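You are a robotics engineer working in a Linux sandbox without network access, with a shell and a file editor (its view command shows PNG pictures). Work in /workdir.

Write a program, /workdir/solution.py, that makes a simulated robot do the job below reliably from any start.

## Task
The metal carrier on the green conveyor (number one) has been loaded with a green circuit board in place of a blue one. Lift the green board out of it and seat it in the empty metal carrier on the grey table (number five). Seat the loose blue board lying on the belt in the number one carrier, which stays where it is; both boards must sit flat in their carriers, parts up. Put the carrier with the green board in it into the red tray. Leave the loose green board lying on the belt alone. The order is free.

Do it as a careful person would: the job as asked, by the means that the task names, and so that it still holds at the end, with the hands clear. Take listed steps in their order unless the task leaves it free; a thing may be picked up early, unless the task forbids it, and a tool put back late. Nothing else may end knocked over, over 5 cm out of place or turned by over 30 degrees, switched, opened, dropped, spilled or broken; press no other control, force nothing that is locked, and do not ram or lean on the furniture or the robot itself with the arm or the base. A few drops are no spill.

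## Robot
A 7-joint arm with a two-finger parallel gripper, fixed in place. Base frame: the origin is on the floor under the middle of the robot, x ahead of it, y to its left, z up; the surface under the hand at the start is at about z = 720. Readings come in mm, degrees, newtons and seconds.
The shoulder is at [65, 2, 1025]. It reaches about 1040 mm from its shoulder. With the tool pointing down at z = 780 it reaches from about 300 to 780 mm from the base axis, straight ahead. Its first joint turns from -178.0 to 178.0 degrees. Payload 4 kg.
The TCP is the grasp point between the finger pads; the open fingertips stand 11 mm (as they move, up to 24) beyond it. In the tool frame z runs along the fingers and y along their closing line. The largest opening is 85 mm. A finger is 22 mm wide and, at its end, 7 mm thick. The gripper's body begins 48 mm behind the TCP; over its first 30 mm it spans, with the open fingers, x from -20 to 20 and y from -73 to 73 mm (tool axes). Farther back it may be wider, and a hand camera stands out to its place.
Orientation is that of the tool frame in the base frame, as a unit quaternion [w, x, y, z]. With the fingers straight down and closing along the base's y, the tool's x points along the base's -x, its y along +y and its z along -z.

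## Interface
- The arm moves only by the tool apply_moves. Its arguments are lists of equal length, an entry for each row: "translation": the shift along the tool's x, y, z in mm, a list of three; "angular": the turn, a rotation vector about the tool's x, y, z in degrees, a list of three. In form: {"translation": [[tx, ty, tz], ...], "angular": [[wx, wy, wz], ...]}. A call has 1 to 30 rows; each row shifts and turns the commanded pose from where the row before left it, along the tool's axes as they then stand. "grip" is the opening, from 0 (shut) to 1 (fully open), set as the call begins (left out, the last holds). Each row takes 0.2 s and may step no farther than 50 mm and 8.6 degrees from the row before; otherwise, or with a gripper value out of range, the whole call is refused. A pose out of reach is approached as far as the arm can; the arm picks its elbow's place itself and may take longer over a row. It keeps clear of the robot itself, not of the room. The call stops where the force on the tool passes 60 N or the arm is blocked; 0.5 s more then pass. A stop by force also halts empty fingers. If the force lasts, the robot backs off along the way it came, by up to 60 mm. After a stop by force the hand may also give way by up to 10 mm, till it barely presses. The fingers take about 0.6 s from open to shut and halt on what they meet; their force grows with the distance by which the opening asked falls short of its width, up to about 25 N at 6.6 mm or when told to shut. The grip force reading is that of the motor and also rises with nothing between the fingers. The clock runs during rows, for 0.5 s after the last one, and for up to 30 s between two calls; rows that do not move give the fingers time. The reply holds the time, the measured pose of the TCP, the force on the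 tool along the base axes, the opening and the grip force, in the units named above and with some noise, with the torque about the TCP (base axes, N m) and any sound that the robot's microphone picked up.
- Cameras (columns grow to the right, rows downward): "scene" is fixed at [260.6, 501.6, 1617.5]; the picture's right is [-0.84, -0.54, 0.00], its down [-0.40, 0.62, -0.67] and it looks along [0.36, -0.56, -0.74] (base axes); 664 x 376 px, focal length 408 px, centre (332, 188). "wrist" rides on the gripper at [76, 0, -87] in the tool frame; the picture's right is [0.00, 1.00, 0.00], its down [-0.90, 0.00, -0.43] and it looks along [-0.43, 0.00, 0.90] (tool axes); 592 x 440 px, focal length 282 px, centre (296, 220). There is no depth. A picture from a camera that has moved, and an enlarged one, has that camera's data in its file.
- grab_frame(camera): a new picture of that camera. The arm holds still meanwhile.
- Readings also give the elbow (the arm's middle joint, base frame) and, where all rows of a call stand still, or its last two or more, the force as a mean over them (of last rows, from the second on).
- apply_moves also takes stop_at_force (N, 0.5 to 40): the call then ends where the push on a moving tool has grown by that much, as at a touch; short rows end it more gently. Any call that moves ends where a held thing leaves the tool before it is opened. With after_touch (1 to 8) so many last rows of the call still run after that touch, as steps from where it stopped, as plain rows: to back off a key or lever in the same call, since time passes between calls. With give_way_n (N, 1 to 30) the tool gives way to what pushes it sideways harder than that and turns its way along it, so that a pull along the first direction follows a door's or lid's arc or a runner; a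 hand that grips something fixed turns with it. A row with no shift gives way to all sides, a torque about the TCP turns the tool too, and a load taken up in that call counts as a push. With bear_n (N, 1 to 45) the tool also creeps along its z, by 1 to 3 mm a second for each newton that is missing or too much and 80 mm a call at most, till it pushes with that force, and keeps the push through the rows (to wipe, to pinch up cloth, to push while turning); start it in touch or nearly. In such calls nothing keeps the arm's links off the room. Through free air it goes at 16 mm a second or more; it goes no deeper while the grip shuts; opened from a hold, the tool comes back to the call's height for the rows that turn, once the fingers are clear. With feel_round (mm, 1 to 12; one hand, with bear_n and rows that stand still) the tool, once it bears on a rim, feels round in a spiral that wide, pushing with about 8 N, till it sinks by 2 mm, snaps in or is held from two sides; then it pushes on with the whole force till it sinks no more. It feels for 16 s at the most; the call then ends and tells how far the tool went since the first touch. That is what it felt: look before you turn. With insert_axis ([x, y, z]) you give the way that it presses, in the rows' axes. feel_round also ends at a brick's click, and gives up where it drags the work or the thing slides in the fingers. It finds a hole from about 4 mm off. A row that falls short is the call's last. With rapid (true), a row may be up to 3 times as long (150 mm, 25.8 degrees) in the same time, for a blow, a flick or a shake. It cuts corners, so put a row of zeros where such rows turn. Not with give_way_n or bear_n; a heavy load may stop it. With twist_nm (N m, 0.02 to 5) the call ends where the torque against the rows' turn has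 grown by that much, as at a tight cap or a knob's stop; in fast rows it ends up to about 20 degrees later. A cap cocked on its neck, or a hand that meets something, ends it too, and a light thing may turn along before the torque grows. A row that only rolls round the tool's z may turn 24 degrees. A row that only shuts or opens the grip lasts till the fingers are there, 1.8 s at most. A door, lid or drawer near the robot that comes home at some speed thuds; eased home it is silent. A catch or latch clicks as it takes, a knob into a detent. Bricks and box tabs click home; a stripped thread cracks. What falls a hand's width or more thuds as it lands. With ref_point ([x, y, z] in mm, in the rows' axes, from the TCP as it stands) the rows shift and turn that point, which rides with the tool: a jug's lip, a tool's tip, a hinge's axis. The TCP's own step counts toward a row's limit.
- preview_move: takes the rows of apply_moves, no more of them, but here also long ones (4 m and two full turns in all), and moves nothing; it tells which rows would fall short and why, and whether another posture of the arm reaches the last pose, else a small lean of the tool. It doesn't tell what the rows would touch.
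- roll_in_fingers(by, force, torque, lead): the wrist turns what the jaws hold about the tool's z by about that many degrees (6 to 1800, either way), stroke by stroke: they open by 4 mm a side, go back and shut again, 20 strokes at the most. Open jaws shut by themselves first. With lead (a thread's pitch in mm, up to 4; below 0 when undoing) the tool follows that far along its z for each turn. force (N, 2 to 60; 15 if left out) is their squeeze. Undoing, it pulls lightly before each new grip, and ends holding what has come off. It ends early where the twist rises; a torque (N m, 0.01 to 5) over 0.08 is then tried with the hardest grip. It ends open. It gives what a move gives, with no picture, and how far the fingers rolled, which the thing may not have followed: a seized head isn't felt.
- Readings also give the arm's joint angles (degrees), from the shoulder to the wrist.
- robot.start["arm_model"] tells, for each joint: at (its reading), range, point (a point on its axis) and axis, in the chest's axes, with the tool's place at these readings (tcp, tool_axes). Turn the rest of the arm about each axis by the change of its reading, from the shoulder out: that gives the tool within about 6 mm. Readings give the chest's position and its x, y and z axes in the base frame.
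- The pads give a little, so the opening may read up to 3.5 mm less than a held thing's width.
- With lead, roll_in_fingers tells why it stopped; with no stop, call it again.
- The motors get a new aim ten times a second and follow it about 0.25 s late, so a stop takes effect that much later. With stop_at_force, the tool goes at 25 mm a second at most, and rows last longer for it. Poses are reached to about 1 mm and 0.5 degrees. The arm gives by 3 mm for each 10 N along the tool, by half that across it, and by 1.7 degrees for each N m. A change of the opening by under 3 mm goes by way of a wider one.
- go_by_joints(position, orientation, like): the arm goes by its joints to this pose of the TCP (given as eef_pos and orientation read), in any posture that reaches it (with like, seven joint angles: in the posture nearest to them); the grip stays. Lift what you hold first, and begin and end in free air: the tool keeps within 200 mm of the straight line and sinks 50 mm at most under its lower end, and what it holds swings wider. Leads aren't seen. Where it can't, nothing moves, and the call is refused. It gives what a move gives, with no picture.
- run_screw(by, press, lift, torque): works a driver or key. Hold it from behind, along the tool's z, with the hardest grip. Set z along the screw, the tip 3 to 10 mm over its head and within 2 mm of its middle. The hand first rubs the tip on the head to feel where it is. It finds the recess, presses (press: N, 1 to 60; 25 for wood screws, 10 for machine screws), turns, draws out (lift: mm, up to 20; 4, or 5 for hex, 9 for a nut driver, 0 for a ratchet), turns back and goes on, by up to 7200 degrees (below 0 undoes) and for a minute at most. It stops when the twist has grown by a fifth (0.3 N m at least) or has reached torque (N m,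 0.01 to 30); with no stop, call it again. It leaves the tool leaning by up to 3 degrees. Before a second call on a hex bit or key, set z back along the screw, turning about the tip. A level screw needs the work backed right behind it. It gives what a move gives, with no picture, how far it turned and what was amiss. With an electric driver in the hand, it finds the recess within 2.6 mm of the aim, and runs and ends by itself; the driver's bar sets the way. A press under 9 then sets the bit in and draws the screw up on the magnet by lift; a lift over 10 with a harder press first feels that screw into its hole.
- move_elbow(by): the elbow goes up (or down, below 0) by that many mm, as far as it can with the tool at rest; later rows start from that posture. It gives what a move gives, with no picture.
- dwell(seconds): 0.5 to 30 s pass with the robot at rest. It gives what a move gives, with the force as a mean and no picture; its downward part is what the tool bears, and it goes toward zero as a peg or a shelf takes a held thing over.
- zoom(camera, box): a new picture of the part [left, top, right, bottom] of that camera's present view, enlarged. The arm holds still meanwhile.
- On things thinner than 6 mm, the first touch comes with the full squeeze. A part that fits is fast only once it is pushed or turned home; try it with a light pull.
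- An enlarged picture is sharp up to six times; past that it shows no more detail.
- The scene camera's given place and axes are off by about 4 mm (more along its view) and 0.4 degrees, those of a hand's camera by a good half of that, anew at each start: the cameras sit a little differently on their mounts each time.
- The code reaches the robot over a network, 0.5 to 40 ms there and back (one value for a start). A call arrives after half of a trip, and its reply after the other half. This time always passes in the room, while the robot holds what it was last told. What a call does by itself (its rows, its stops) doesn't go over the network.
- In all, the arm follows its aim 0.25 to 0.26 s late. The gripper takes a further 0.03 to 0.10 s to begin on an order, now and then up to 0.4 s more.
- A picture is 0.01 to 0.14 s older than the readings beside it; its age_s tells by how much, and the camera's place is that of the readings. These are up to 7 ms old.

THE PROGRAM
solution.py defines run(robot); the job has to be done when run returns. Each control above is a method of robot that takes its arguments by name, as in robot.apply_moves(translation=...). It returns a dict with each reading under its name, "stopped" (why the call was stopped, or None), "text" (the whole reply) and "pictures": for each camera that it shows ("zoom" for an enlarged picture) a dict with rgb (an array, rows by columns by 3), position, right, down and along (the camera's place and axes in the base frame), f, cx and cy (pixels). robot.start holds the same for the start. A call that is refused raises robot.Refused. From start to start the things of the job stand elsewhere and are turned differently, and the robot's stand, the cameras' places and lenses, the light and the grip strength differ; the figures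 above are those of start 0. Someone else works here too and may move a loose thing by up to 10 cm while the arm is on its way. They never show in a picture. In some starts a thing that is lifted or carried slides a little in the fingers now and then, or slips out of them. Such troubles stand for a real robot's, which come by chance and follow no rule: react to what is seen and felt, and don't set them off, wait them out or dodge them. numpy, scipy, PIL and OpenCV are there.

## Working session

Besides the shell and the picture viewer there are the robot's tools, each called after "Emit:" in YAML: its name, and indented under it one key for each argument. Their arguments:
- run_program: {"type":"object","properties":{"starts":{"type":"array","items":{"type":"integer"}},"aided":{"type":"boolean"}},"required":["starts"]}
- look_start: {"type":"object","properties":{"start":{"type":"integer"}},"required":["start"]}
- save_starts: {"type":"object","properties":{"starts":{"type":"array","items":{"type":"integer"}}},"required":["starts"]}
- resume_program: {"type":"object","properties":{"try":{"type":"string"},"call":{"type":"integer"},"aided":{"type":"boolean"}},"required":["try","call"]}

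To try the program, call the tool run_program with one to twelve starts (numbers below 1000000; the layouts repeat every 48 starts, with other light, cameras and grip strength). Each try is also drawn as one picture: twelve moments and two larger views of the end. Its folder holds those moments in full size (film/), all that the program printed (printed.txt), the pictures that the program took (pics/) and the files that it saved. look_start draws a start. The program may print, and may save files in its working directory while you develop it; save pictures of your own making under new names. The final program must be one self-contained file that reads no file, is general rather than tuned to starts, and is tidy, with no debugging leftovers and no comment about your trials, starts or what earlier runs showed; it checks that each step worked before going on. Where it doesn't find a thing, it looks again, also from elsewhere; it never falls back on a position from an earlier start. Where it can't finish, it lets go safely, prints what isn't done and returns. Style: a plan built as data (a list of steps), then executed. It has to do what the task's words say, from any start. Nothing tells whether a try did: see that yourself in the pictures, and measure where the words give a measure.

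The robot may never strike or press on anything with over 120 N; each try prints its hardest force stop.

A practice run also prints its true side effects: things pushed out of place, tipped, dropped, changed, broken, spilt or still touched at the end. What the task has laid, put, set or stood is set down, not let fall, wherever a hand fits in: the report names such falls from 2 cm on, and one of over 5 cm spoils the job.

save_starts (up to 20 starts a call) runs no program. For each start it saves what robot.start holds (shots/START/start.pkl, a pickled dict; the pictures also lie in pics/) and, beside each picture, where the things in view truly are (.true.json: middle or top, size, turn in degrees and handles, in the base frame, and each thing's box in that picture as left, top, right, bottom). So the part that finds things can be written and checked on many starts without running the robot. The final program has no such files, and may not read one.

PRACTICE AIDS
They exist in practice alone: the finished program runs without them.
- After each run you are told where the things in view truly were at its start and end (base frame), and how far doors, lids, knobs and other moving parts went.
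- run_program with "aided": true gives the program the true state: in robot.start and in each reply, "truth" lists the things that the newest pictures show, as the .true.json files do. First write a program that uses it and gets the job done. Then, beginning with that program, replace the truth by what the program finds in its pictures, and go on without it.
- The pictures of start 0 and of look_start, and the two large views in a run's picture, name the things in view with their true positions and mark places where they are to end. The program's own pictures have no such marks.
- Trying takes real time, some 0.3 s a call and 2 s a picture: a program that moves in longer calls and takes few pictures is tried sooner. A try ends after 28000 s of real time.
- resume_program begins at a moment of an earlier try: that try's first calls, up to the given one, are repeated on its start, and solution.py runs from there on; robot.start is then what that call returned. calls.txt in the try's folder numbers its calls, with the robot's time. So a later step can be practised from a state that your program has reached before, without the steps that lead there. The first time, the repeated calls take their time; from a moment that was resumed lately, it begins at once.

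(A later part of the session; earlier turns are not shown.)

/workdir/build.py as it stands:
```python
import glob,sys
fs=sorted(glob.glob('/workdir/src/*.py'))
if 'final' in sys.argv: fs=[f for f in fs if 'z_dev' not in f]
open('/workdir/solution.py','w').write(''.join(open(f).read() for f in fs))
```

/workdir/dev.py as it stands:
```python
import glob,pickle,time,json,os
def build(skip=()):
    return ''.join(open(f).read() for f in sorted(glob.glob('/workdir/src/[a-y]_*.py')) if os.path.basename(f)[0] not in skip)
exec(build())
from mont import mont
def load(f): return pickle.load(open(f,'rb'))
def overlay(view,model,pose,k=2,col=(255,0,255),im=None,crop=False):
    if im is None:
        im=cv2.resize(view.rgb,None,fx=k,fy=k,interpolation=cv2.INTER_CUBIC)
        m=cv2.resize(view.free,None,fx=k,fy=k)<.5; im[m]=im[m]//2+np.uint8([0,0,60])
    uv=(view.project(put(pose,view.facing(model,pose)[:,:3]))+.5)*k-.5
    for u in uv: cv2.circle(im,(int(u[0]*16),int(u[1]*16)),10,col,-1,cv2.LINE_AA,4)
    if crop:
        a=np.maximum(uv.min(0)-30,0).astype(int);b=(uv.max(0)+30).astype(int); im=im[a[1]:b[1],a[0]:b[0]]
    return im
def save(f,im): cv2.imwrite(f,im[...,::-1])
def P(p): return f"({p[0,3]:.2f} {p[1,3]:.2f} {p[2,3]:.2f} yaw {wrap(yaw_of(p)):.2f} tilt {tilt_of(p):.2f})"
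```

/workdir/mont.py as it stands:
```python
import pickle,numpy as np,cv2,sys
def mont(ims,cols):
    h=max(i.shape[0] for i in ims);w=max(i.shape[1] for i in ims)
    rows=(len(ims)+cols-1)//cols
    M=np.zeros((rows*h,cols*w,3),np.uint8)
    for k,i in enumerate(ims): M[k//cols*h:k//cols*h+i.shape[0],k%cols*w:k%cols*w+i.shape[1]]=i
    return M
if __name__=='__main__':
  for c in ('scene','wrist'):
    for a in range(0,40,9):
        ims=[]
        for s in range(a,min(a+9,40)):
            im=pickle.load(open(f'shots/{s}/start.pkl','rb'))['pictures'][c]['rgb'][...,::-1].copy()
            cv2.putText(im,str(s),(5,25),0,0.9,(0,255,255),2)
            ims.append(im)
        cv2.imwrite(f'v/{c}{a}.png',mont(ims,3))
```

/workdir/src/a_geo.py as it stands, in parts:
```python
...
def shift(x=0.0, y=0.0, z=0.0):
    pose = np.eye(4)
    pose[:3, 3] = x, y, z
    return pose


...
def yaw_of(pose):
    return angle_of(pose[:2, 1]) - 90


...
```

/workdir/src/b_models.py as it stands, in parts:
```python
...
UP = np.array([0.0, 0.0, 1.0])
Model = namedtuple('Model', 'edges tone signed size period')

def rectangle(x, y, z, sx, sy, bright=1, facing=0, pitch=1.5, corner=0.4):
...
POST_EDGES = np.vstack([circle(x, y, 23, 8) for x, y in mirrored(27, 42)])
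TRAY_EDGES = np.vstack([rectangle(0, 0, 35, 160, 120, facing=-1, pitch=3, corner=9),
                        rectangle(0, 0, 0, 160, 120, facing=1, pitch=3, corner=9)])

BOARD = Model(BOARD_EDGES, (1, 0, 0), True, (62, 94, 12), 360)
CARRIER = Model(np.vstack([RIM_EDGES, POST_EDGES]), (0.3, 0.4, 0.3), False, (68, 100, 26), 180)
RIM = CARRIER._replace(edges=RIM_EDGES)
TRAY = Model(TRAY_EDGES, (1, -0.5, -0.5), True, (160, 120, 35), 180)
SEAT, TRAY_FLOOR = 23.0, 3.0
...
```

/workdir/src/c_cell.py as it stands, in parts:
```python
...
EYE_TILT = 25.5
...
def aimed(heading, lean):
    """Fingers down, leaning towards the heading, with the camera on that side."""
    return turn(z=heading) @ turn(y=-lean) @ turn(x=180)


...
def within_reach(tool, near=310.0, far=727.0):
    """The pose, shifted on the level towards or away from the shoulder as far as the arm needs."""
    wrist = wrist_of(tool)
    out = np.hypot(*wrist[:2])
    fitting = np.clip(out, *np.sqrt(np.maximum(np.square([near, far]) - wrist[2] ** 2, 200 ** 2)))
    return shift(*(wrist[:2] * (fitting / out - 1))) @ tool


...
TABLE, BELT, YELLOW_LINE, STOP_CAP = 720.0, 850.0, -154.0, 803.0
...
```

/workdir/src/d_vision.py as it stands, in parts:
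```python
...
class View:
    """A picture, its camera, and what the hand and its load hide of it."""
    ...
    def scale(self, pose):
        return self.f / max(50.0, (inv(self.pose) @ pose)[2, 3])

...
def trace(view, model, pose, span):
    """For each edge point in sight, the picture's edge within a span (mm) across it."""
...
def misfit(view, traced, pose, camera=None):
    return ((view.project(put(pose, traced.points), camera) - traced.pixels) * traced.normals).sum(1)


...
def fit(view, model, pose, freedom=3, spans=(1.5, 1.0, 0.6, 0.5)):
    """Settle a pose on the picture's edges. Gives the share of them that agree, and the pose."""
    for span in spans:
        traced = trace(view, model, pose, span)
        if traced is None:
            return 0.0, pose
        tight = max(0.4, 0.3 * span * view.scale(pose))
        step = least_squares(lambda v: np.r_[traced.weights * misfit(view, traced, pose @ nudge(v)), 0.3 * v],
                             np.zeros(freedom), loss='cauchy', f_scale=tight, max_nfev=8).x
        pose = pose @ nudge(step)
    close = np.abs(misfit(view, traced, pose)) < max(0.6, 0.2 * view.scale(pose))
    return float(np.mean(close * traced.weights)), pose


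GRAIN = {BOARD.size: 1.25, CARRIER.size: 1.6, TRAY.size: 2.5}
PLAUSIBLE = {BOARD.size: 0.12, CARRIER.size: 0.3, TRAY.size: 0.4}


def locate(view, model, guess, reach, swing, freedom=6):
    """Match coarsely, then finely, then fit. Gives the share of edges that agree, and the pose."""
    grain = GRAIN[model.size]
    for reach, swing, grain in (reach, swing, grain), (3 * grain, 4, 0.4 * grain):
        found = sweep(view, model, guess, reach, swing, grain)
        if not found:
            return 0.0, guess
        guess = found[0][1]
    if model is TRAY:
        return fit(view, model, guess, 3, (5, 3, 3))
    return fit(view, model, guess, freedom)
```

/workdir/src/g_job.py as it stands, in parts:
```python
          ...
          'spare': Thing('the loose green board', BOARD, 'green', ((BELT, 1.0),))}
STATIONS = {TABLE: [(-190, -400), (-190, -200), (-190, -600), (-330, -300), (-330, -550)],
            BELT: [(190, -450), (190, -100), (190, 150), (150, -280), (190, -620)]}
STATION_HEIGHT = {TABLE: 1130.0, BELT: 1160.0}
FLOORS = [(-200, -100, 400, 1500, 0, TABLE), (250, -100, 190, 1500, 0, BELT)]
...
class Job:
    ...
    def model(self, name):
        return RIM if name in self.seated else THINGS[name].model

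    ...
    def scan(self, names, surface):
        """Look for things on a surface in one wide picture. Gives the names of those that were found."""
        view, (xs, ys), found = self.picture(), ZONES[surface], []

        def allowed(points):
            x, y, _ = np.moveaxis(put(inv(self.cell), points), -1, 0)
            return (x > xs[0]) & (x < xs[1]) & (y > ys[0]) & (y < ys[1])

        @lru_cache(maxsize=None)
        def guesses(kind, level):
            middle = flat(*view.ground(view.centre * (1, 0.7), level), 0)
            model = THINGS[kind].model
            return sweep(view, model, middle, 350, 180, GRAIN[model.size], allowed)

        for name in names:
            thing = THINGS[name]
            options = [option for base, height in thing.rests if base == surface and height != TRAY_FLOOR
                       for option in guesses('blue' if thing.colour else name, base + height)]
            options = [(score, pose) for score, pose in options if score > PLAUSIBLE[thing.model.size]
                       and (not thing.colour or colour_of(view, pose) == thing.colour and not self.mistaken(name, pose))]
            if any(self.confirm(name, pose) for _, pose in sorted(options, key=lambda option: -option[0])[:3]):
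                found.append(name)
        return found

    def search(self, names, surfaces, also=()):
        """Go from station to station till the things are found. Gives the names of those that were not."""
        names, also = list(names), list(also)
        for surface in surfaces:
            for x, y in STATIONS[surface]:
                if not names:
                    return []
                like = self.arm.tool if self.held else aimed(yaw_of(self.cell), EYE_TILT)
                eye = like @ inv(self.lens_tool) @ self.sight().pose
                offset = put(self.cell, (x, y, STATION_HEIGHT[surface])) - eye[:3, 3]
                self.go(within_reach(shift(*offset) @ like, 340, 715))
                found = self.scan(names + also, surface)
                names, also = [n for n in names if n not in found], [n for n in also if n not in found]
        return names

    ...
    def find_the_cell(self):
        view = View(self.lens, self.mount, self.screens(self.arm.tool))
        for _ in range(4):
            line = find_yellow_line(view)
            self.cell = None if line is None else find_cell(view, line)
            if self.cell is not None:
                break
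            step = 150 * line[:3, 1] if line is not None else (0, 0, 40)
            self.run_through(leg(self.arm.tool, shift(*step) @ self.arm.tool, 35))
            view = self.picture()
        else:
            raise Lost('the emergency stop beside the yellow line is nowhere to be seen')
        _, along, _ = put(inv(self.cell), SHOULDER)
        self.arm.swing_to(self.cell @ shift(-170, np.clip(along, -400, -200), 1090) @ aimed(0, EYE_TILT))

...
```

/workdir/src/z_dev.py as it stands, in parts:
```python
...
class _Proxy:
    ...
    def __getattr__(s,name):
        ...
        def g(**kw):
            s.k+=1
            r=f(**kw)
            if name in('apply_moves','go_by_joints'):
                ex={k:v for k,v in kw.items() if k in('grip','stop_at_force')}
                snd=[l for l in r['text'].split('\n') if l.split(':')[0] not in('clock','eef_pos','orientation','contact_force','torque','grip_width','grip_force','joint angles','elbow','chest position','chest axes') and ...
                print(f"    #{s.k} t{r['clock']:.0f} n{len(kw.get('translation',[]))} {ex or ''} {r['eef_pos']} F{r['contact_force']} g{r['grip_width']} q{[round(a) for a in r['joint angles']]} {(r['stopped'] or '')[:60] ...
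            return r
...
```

Emit:
run_program:
  starts: [14]

```text
start 14: the program ran to its end; ended at 79 s after 55 calls; force stops 0; side effects: none; picture: runs/009_start14/film.png
truly, at the start (base frame, mm): circuit board middle [853.0, -169.0, 878.0], turned -90.0 degrees; seat of the number five carrier top [488.0, -101.0, 743.0], turned 8.0 degrees; circuit board middle [826.0, 124.0, 857.0], turned -73.0 degrees; seat of the number one carrier top [853.0, -169.0, 873.0], turned -90.0 degrees; number five board carrier middle [488.0, -101.0, 733.0], turned 8.0 degrees; reject tray top [501.0, -459.0, 723.0], turned 58.0 degrees; black stop button middle [500.0, 130.0, 779.0], slid to -0.0 (shut 0.0, open 5.0)
truly, at the end (base frame, mm): circuit board middle [853.0, -169.0, 878.0], turned -90.0 degrees; seat of the number five carrier top [488.0, -101.0, 743.0], turned 8.0 degrees; circuit board middle [826.0, 124.0, 857.0], turned -73.0 degrees; seat of the number one carrier top [853.0, -169.0, 873.0], turned -90.0 degrees; number five board carrier middle [488.0, -101.0, 733.0], turned 8.0 degrees; reject tray top [501.0, -459.0, 723.0], turned 58.0 degrees; reject tray middle [501.0, -459.0, 737.0], turned 58.0 degrees
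truly, parts that move: black stop button slides from 0 (shut) to 5 (open) mm: -0 at the start, -0 to -0 on the way, -0 at the end; red emergency stop slides from 0 (shut) to 8 (open) mm: 0 at the start, 0 to 0 on the way, 0 at the end; green start button slides from 0 (shut) to 5 (open) mm: -0 at the start, -0 to -0 on the way, -0 at the end; left near clamp jaw slides from 0 (shut) to 60 (open) mm: 0.3 at the start, 0.3 to 0.3 on the way, 0.3 at the end; station selector turns from 0 (shut) to 120 (open) degrees: 60 at the start, 60 to 60 on the way, 60 at the end; right near clamp jaw slides from 0 (shut) to 60 (open) mm: 0.3 at the start, 0.3 to 0.3 on the way, 0.3 at the end; left far clamp jaw slides from 0 (shut) to 55 (open) mm: 0 at the start, 0 to 0 on the way, 0 at the end; right far clamp jaw slides from 0 (shut) to 55 (open) mm: 0 at the start, 0 to 0 on the way, 0 at the end
.8
    L20 tray q0.11 (484.9 -488.0 720.0 y58.2 t0.0) from (476.5 -506.1 720.0 y58.2 t0.0) s1.8
    #38 t61 n12  [385.3, -69.2, 1019.0] F[0.4, 0.4, 0.5] g85.0 q[72, 33, 132, 129, -50, 69, 79]  joints allow a turn about the tool's z of: [280.0, -120.0]
    sweep 160 720.0 ['0.47(516.0 -397.2 720.0 y0.0 t0.0)', '0.40(513.5 -89.7 720.0 y0.0 t0.0)', '0.36(496.0 -349.7 720.0 y-90.0 t0.0)']
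    L21 tray q0.28 (518.6 -405.1 720.0 y0.0 t0.0) from (516.0 -397.2 720.0 y0.0 t0.0) s2.1
    L22 tray q0.20 (518.1 -90.7 720.0 y0.1 t0.0) from (513.5 -89.7 720.0 y0.0 t0.0) s2.1
    #42 t67 n21  [377.7, -463.4, 1017.1] F[0.1, 0.1, 0.5] g85.0 q[-34, 38, 62, 81, -59, 84, 100]  joints allow a turn about the tool's z of: [280.0, -80.0]
    sweep 160 720.0 ['0.99(501.4 -460.9 720.0 y58.2 t0.0)', '0.50(528.9 -418.4 720.0 y58.2 t0.0)', '0.45(451.4 -450.9 720.0 y-31.8 t0.0)']
    L23 tray q0.41 (501.8 -460.5 720.0 y58.2 t0.0) from (501.4 -460.9 720.0 y58.2 t0.0) s1.8
    L24 tray q0.02 (517.9 -435.0 720.0 y57.9 t0.0) from (528.9 -418.4 720.0 y58.2 t0.0) s1.8
    L25 tray q0.18 (454.4 -454.4 720.0 y-31.9 t0.0) from (451.4 -450.9 720.0 y-31.8 t0.0) s1.7
    #47 t72 n17  [244.0, -195.3, 1017.9] F[-0.3, -0.3, -0.5] g85.0 q[-9, -21, 48, 129, -7, 52, 61]  joints allow a turn about the tool's z of: [260.0, -220.0]
    sweep 160 720.0 ['0.78(505.3 -460.4 720.0 y58.2 t0.0)', '0.49(460.3 -435.4 720.0 y63.5 t0.0)', '0.39(477.8 -502.9 720.0 y58.2 t0.0)']
    L26 tray q0.20 (502.6 -461.4 720.0 y57.1 t0.0) from (505.3 -460.4 720.0 y58.2 t0.0) s1.7
    L27 tray q0.07 (469.2 -440.2 720.0 y57.9 t0.0) from (460.3 -435.4 720.0 y63.5 t0.0) s1.8
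    #51 t75 n13  [236.6, -413.2, 1017.9] F[-0.6, -0.1, -0.1] g85.0 q[50, -29, 115, 98, 3, 60, 69]  joints allow a turn about the tool's z of: [270.0, -170.0]
    sweep 160 720.0 ['0.75(503.1 -463.3 720.0 y58.2 t0.0)', '0.48(460.6 -435.8 720.0 y63.5 t0.0)', '0.38(475.6 -505.8 720.0 y58.2 t0.0)']
    L28 tray q0.43 (503.1 -461.1 720.0 y58.0 t0.0) from (503.1 -463.3 720.0 y58.2 t0.0) s1.7
    L29 tray q0.26 (476.3 -444.6 720.0 y58.2 t0.0) from (460.6 -435.8 720.0 y63.5 t0.0) s1.8
  did not work: not seen: the red tray
    #55 t79 n16  [236.2, -413.9, 1078.3] F[0.0, 0.7, -0.1] g85.0 q[48, -26, 112, 90, 0, 70, 68]  joints allow a turn about the tool's z of: [260.0, -170.0]
NOT DONE: find the parts
NOT DONE: seat the green board in carrier five
NOT DONE: put carrier five into the red tray
NOT DONE: seat the blue board in carrier one
NOT DONE: inspect the work
cpu 18
```

```bash
cd /workdir; cat >> dev.py <<'E'
MOD={'board':BOARD,'carrier':CARRIER,'rim':RIM,'tray':TRAY}
def rv(f):
    d=load(f);v=View.__new__(View);v.rgb=d['rgb'];v.given=d['given'];v.pose=d['pose'];v.f=d['f'];v.centre=d['centre'];v.free=np.float32(d['free']);return v,d
E
cat > sh.py <<'E'
from dev import *
import sys
run=glob.glob(f'runs/{sys.argv[1]}*')[0];ims=[]
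k=1.0 if len(sys.argv)>6 else 1.4
for n in sys.argv[2:]:
    v,d=rv(f'{run}/L{n}.pkl');im=overlay(v,MOD[d['model']],d['res'],k,col=(0,255,255) if d['model']=='tray' else (255,0,255));cv2.putText(im,f"L{n} {d['q']:.2f}",(5,20),0,.6,(255,255,0),2);ims.append(im)
save('v/a.png',mont(ims,2 if len(ims)<5 else 3))
E
head -32 runs/009_start14/printed.txt | cut -c1-200; python3 sh.py 009 23 28 1 2
```

```text
find the cell
    #1 t7 n0  [426.4, -63.4, 1089.7] F[-0.3, 0.3, -1.1] g85.0 q[19, -11, 28, 112, 1, 52, 9]  
find the parts
    #2 t11 n16  [376.7, -263.6, 1019.4] F[-0.1, 1.0, 0.4] g85.0 q[6, 10, 72, 114, -40, 58, 85]  joints allow a turn about the tool's z of: [290.0, -90.0]
    sweep 68 720.0 ['0.63(486.3 -101.1 720.0 y6.9 t0.0)', '0.37(507.1 73.3 720.0 y-90.0 t0.0)', '0.36(542.3 -102.7 720.0 y0.0 t0.0)']
    L1 carrier q0.70 (487.7 -102.0 719.6 y8.6 t0.3) from (486.3 -101.1 720.0 y6.9 t0.0) s3.5
    sweep 160 720.0 ['0.98(503.0 -460.2 720.0 y58.2 t0.0)', '0.51(530.5 -417.7 720.0 y58.2 t0.0)', '0.42(470.5 -415.2 720.0 y-31.8 t0.0)']
    L2 tray q0.14 (501.7 -460.5 720.0 y58.2 t0.0) from (503.0 -460.2 720.0 y58.2 t0.0) s1.8
    L3 tray q0.13 (519.5 -431.6 720.0 y58.1 t0.0) from (530.5 -417.7 720.0 y58.2 t0.0) s1.8
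    L4 tray q0.15 (471.8 -419.1 720.0 y-32.2 t0.0) from (470.5 -415.2 720.0 y-31.8 t0.0) s1.7
    #8 t15 n12  [384.4, -66.2, 1017.6] F[-0.4, -0.4, 0.3] g85.0 q[12, -13, 24, 128, -1, 39, 14]  joints allow a turn about the tool's z of: [210.0, -250.0]
    sweep 160 720.0 ['0.45(516.0 -414.4 720.0 y5.3 t0.0)', '0.42(513.5 -89.4 720.0 y0.0 t0.0)', '0.42(496.0 -366.9 720.0 y-90.0 t0.0)']
    L5 tray q0.23 (518.4 -431.8 720.0 y-0.2 t0.0) from (516.0 -414.4 720.0 y5.3 t0.0) s2.0
    L6 tray q0.21 (518.0 -90.5 720.0 y-0.0 t0.0) from (513.5 -89.4 720.0 y0.0 t0.0) s2.1
    L7 tray q0.37 (498.4 -380.1 720.0 y-89.9 t0.0) from (496.0 -366.9 720.0 y-90.0 t0.0) s2.5
    #13 t20 n21  [376.2, -465.0, 1017.9] F[0.3, -0.2, -0.7] g85.0 q[-38, 36, 55, 81, -55, 81, 98]  joints allow a turn about the tool's z of: [280.0, -80.0]
    sweep 160 720.0 ['0.99(502.7 -459.8 720.0 y58.2 t0.0)', '0.48(475.2 -502.3 720.0 y58.2 t0.0)', '0.48(530.2 -417.3 720.0 y58.2 t0.0)']
    L8 tray q0.40 (501.6 -460.5 720.0 y58.2 t0.0) from (502.7 -459.8 720.0 y58.2 t0.0) s1.8
    L9 tray q0.00 (483.9 -489.0 720.0 y58.1 t0.0) from (475.2 -502.3 720.0 y58.2 t0.0) s1.8
    L10 tray q0.03 (519.4 -432.1 720.0 y57.9 t0.0) from (530.2 -417.3 720.0 y58.2 t0.0) s1.8
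    #18 t25 n17  [245.5, -196.2, 1018.0] F[-0.6, 0.3, -0.2] g85.0 q[-15, -19, 45, 128, -11, 52, 66]  joints allow a turn about the tool's z of: [260.0, -220.0]
    sweep 160 720.0 ['0.79(504.7 -461.0 720.0 y58.2 t0.0)', '0.47(459.7 -436.0 720.0 y63.5 t0.0)', '0.39(477.2 -503.5 720.0 y58.2 t0.0)']
    L11 tray q0.23 (502.8 -461.4 720.0 y57.1 t0.0) from (504.7 -461.0 720.0 y58.2 t0.0) s1.7
    L12 tray q0.06 (469.6 -440.3 720.0 y57.9 t0.0) from (459.7 -436.0 720.0 y63.5 t0.0) s1.8
    #22 t28 n13  [233.7, -413.3, 1018.3] F[0.0, 0.5, -0.2] g85.0 q[-38, 29, 70, 98, -51, 85, 118]  joints allow a turn about the tool's z of: [310.0, -60.0]
    sweep 160 720.0 ['0.74(502.9 -463.3 720.0 y58.2 t0.0)', '0.48(460.4 -435.8 720.0 y63.5 t0.0)', '0.38(475.4 -505.8 720.0 y52.9 t0.0)']
    L13 tray q0.32 (502.8 -461.1 720.0 y58.0 t0.0) from (502.9 -463.3 720.0 y58.2 t0.0) s1.7
    L14 tray q0.14 (474.8 -443.9 720.0 y58.5 t0.0) from (460.4 -435.8 720.0 y63.5 t0.0) s1.8
    #26 t35 n28  [757.3, -313.3, 1050.5] F[-0.3, -0.4, 0.2] g85.0 q[-16, 57, 60, 30, -66, 86, 42]  joints allow a turn about the tool's z of: [210.0, -130.0]
    sweep 62 851.0 ['0.29(833.1 -498.6 851.0 y-81.8 t0.0)', '0.23(854.4 -161.1 851.0 y-90.0 t0.0)', '0.19(924.4 -497.4 851.0 y0.0 t0.0)']
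    sweep 62 873.0 ['0.44(852.9 -169.8 873.0 y-90.0 t0.0)', '0.17(846.6 -233.6 873.0 y90.0 t0.0)', '0.16(912.9 -479.8 873.0 y0.0 t0.0)']
    L15 board q0.82 (853.0 -170.4 872.9 y-89.9 t0.3) from (852.9 -169.8 873.0 y-90.0 t0.0) s3.3
```

View /workdir/v/a.png

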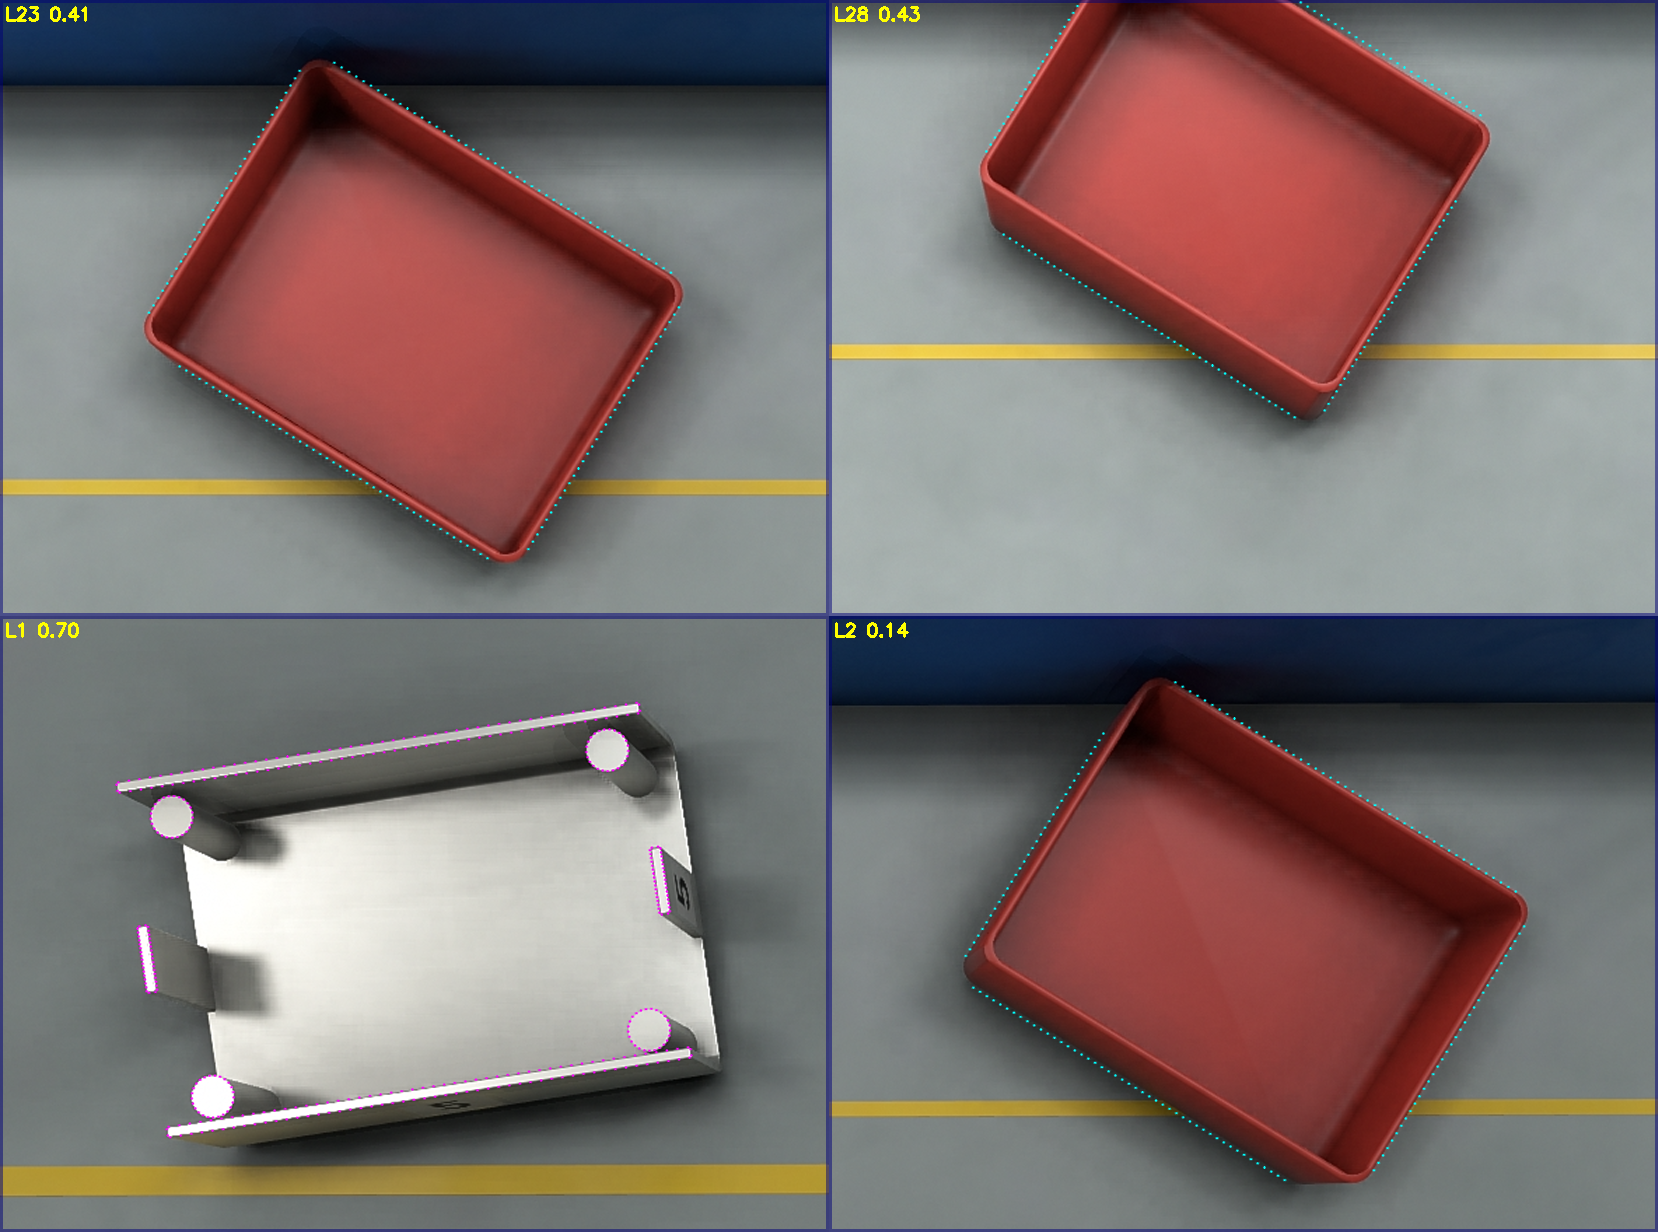

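```bash
cd /workdir; cat > t5.py <<'E'
from dev import *
import sys
def mk(a,b,c,d): return TRAY._replace(edges=np.vstack([rectangle(0,0,35,a,b,facing=-1,pitch=3,corner=9),rectangle(0,0,0,c,d,facing=1,pitch=3,corner=9)]))
for n in (2,8,11,13,23,26,28):
    v,d=rv(f'runs/009_start14/L{n}.pkl');p=d['res'];m=mk(158,118,155,115)
    q,p=fit(v,m,p,3,(5,3,3));t=trace(v,m,p,3);r=misfit(v,t,p)/v.scale(p)
    out=f"{n} {q:.2f} {P(p)}"
    for z in (35,0):
        for ax,h in ((0,77),(1,57)):
            for sg in(-1,1):
                k=(t.points[:,2]==z)&(sg*t.points[:,ax]>h)&(t.weights>.5)
                if k.sum()>8: out+=f" z{z}{'xy'[ax]}{sg:+d}:{np.median(r[k]):.2f}"
    print(out)
E
python3 t5.py
```

```text
2 0.33 (501.84 -461.02 720.00 yaw 58.18 tilt 0.00) z35x-1:0.31 z35y-1:0.31 z0x+1:0.72 z0y+1:1.47
8 0.09 (501.87 -460.38 720.00 yaw 58.14 tilt 0.00) z35x-1:1.19 z35x+1:0.71 z35y-1:0.37 z0y+1:1.97
11 0.45 (502.18 -461.01 720.00 yaw 58.35 tilt 0.00) z35x-1:0.35 z35y-1:0.18 z0x+1:1.98 z0y+1:0.26
13 0.30 (500.36 -461.93 720.00 yaw 58.43 tilt 0.00) z35x+1:2.89 z35y-1:0.41 z0x-1:0.25 z0y+1:0.46
23 0.07 (502.03 -460.51 720.00 yaw 58.15 tilt 0.00) z35x-1:1.08 z35x+1:0.77 z35y-1:0.38 z0y+1:1.91
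26 0.50 (502.01 -460.99 720.00 yaw 58.35 tilt 0.00) z35x-1:0.40 z35y-1:0.16 z0x+1:1.90 z0y+1:0.25
28 0.25 (500.66 -462.06 720.00 yaw 58.53 tilt 0.00) z35x+1:3.13 z35y-1:0.56 z0x-1:0.21 z0y+1:0.52
```

```bash
cd /workdir; python3 - <<'E'
p='src/b_models.py';s=open(p).read()
s=s.replace("'edges tone signed size period')","'edges tone signed size period grain likely slack')")
s=s.replace("rectangle(0, 0, 35, 160, 120,","rectangle(0, 0, 34, 159.5, 119,").replace("rectangle(0, 0, 0, 160, 120,","rectangle(0, 0, 1, 159, 118,")
s=s.replace("(62, 94, 12), 360)","(62, 94, 12), 360, grain=1.25, likely=0.15, slack=0.2)").replace("(68, 100, 26), 180)","(68, 100, 26), 180,\n                grain=1.6, likely=0.33, slack=0.25)").replace("(160, 120, 35), 180)","(160, 120, 35), 180, grain=2.5, likely=0.55, slack=1.2)")
open(p,'w').write(s)
p='src/d_vision.py';s=open(p).read()
s=s.replace('''GRAIN = {BOARD.size: 1.25, CARRIER.size: 1.6, TRAY.size: 2.5}
PLAUSIBLE = {BOARD.size: 0.12, CARRIER.size: 0.3, TRAY.size: 0.4}


''','').replace("    grain = GRAIN[model.size]\n    for reach, swing, grain in (reach, swing, grain), (3 * grain, 4, 0.4 * grain):","    for reach, swing, grain in (reach, swing, model.grain), (3 * model.grain, 4, 0.4 * model.grain):").replace("max(0.6, 0.2 * view.scale(pose))","max(0.6, model.slack * view.scale(pose))")
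s=s.replace("        tight = max(0.4, 0.3 * span * view.scale(pose))","        tight = max(0.4, 0.3 * span * view.scale(pose))")
open(p,'w').write(s)
p='src/g_job.py';s=open(p).read()
s=s.replace("GRAIN[model.size]","model.grain").replace("PLAUSIBLE[thing.model.size]","thing.model.likely")
s=s.replace("""{TABLE: [(-190, -400), (-190, -200), (-190, -600), (-330, -300), (-330, -550)],""","""{TABLE: [(-45, -400), (-45, -200), (-45, -600), (-140, -300), (-140, -550)],""")
s=s.replace("STATION_HEIGHT = {TABLE: 1130.0, BELT: 1160.0}","STATION_HEIGHT, STATION_LEAN = {TABLE: 1110.0, BELT: 1160.0}, {TABLE: 5.0, BELT: EYE_TILT}")
s=s.replace("else aimed(yaw_of(self.cell), EYE_TILT)","else aimed(yaw_of(self.cell), STATION_LEAN[surface])")
s=s.replace("shift(-170, np.clip(along, -400, -200), 1090) @ aimed(0, EYE_TILT))","shift(-130, np.clip(along, -400, -200), 1070) @ aimed(0, 5))")
open(p,'w').write(s)
p='src/c_cell.py';s=open(p).read()
s=s.replace("200 ** 2","280 ** 2")
open(p,'w').write(s)
p='src/z_dev.py';s=open(p).read()
s=s.replace("'chest axes')","'chest axes',\"joints allow a turn about the tool's z of\")")
open(p,'w').write(s)
E
python3 build.py
```

```text
(no output)
```

Emit:
run_program:
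  starts: [14]

```text
start 14: the program ran to its end; ended at 662 s after 354 calls; force stops 0; side effects: none; picture: runs/010_start14/film.png
truly, at the start (base frame, mm): circuit board middle [853.0, -169.0, 878.0], turned -90.0 degrees; seat of the number five carrier top [488.0, -101.0, 743.0], turned 8.0 degrees; circuit board middle [826.0, 124.0, 857.0], turned -73.0 degrees; seat of the number one carrier top [853.0, -169.0, 873.0], turned -90.0 degrees; number five board carrier middle [488.0, -101.0, 733.0], turned 8.0 degrees; reject tray top [501.0, -459.0, 723.0], turned 58.0 degrees; black stop button middle [500.0, 130.0, 779.0], slid to -0.0 (shut 0.0, open 5.0)
truly, at the end (base frame, mm): circuit board middle [499.0, -464.0, 752.0], turned 138.0 degrees; seat of the number five carrier top [499.0, -464.0, 747.0], turned -42.0 degrees; circuit board middle [853.0, -168.0, 878.0], turned -90.0 degrees; seat of the number one carrier top [853.0, -169.0, 873.0], turned -90.0 degrees; number five board carrier middle [499.0, -464.0, 737.0], turned -42.0 degrees; reject tray top [501.0, -459.0, 723.0], turned 58.0 degrees; number one board carrier middle [853.0, -169.0, 863.0], turned -90.0 degrees; left far clamp jaw middle [938.0, -72.0, 870.0], slid to 0.0 (shut 0.0, open 55.0); left second amplifier lead middle [691.0, -67.0, 846.0]; right amplifier lead middle [686.0, -257.0, 814.0]; right near clamp jaw middle [739.0, -415.0, 870.0], slid to 0.3 (shut 0.0, open 60.0); right cylinder cable middle [682.0, -391.0, 851.0]; right switch lead middle [674.0, -433.0, 853.0]; circuit board middle [832.0, -496.0, 857.0], turned -82.0 degrees; red emergency stop middle [595.0, 135.0, 799.0], slid to 0.0 (shut 0.0, open 8.0)
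truly, parts that move: black stop button slides from 0 (shut) to 5 (open) mm: -0 at the start, -0 to -0 on the way, -0 at the end; red emergency stop slides from 0 (shut) to 8 (open) mm: 0 at the start, 0 to 0 on the way, 0 at the end; left near clamp jaw slides from 0 (shut) to 60 (open) mm: 0.3 at the start, 0.3 to 0.3 on the way, 0.3 at the end; green start button slides from 0 (shut) to 5 (open) mm: -0 at the start, -0 to -0 on the way, -0 at the end; station selector turns from 0 (shut) to 120 (open) degrees: 60 at the start, 60 to 60 on the way, 60 at the end; right near clamp jaw slides from 0 (shut) to 60 (open) mm: 0.3 at the start, 0.3 to 0.3 on the way, 0.3 at the end; left far clamp jaw slides from 0 (shut) to 55 (open) mm: 0 at the start, 0 to 0 on the way, 0 at the end; right far clamp jaw slides from 0 (shut) to 55 (open) mm: 0 at the start, 0 to 0 on the way, 0 at the end
53.5 q[-2, 66, 56, 33, -60, 72, 30]  
    L100 board q0.87 (852.6 -170.3 899.4 y-90.4 t0.5) from (852.4 -169.4 898.6 y-90.4 t0.5) s3.2
    INHAND True [0.88 0.23 0.77] [-0.1  -0.    0.06]
    #335 t633 n7 {'stop_at_force': 5} [852.7, -169.0, 907.2] F[0.0, -0.6, -1.4] g53.5 q[-1, 66, 54, 36, -61, 69, 32]  
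    #336 t633 n1 {'stop_at_force': 5} [850.2, -169.4, 906.4] F[0.5, -0.7, -0.4] g53.5 q[-1, 66, 54, 36, -61, 69, 32]  
    L101 board q0.82 (852.7 -168.6 878.2 y-90.4 t0.4) from (852.6 -168.9 878.4 y-90.3 t0.3) s3.9
    INHAND True [-0.36  0.11 -0.13] [ 0.08  0.07 -0.05]
    L102 rim q0.85 (853.4 -168.9 850.0 y-90.2 t0.0) from (853.3 -168.8 850.0 y-90.2 t0.0) s3.3
    #338 t634 n1 {'stop_at_force': 5} [850.8, -169.3, 905.8] F[0.6, -1.2, 0.1] g53.5 q[-1, 66, 54, 37, -61, 69, 32]  
    #339 t637 n16 {'stop_at_force': 3} [851.2, -168.9, 901.4] F[-0.3, -0.1, 1.6] g53.5 q[-1, 66, 54, 37, -61, 68, 33] stopped in row 12: the force on the tool changed by as much  
    #340 t638 n3 {'grip': 0.7941176470588235} [851.2, -169.0, 901.4] F[-0.1, 0.3, -0.2] g67.6 q[-1, 66, 54, 37, -61, 68, 33]  
    #341 t641 n10  [850.9, -169.2, 936.4] F[0.2, -0.5, 0.5] g67.6 q[-2, 65, 54, 33, -59, 72, 30]  
    #342 t642 n5  [823.9, -169.7, 955.3] F[-0.3, 0.2, -1.0] g67.6 q[1, 60, 54, 43, -58, 70, 35]  
    L103 rim q0.99 (853.1 -168.5 850.3 y-90.2 t0.3) from (853.4 -168.9 850.0 y-90.2 t0.0) s2.9
    L104 board q0.82 (853.4 -168.1 872.9 y-89.9 t0.1) from (853.2 -168.6 873.0 y-90.2 t0.0) s3.7
inspect the work
    #345 t644 n3 {'grip': 1.0} [823.9, -169.9, 955.0] F[0.1, -0.6, 0.2] g85.4 q[0, 60, 54, 43, -58, 70, 35]  
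    #346 t650 n28  [475.6, -442.2, 830.5] F[-0.1, -0.1, 1.1] g85.4 q[-14, 51, 56, 101, -76, 40, 60]  
    L105 rim q0.93 (498.7 -464.4 724.2 y138.6 t0.3) from (498.5 -464.7 723.0 y138.6 t0.0) s3.6
    L106 board q0.87 (499.0 -464.1 746.9 y138.5 t0.1) from (498.6 -464.6 746.0 y138.6 t0.0) s4.6
    #349 t652 n5  [480.4, -438.4, 866.1] F[-0.7, -0.4, 0.5] g85.4 q[-11, 48, 59, 100, -71, 44, 56]  
    L107 tray q0.98 (501.9 -459.3 720.0 y58.2 t0.0) from (502.0 -459.7 720.0 y58.2 t0.0) s2.0
    #351 t658 n26  [822.4, -164.0, 953.8] F[-0.3, 0.4, -0.3] g85.4 q[6, 60, 60, 47, -57, 68, 22]  
    L108 rim q0.97 (853.1 -168.5 850.2 y-90.2 t0.3) from (853.2 -168.6 850.0 y-90.2 t0.0) s2.7
    L109 board q0.86 (853.4 -168.2 872.9 y-89.9 t0.0) from (853.1 -168.7 873.0 y-90.2 t0.0) s3.3
    #354 t662 n16  [822.0, -162.9, 1013.3] F[0.0, 0.9, 0.1] g85.4 q[3, 58, 60, 38, -55, 75, 17]  
cpu 80
```

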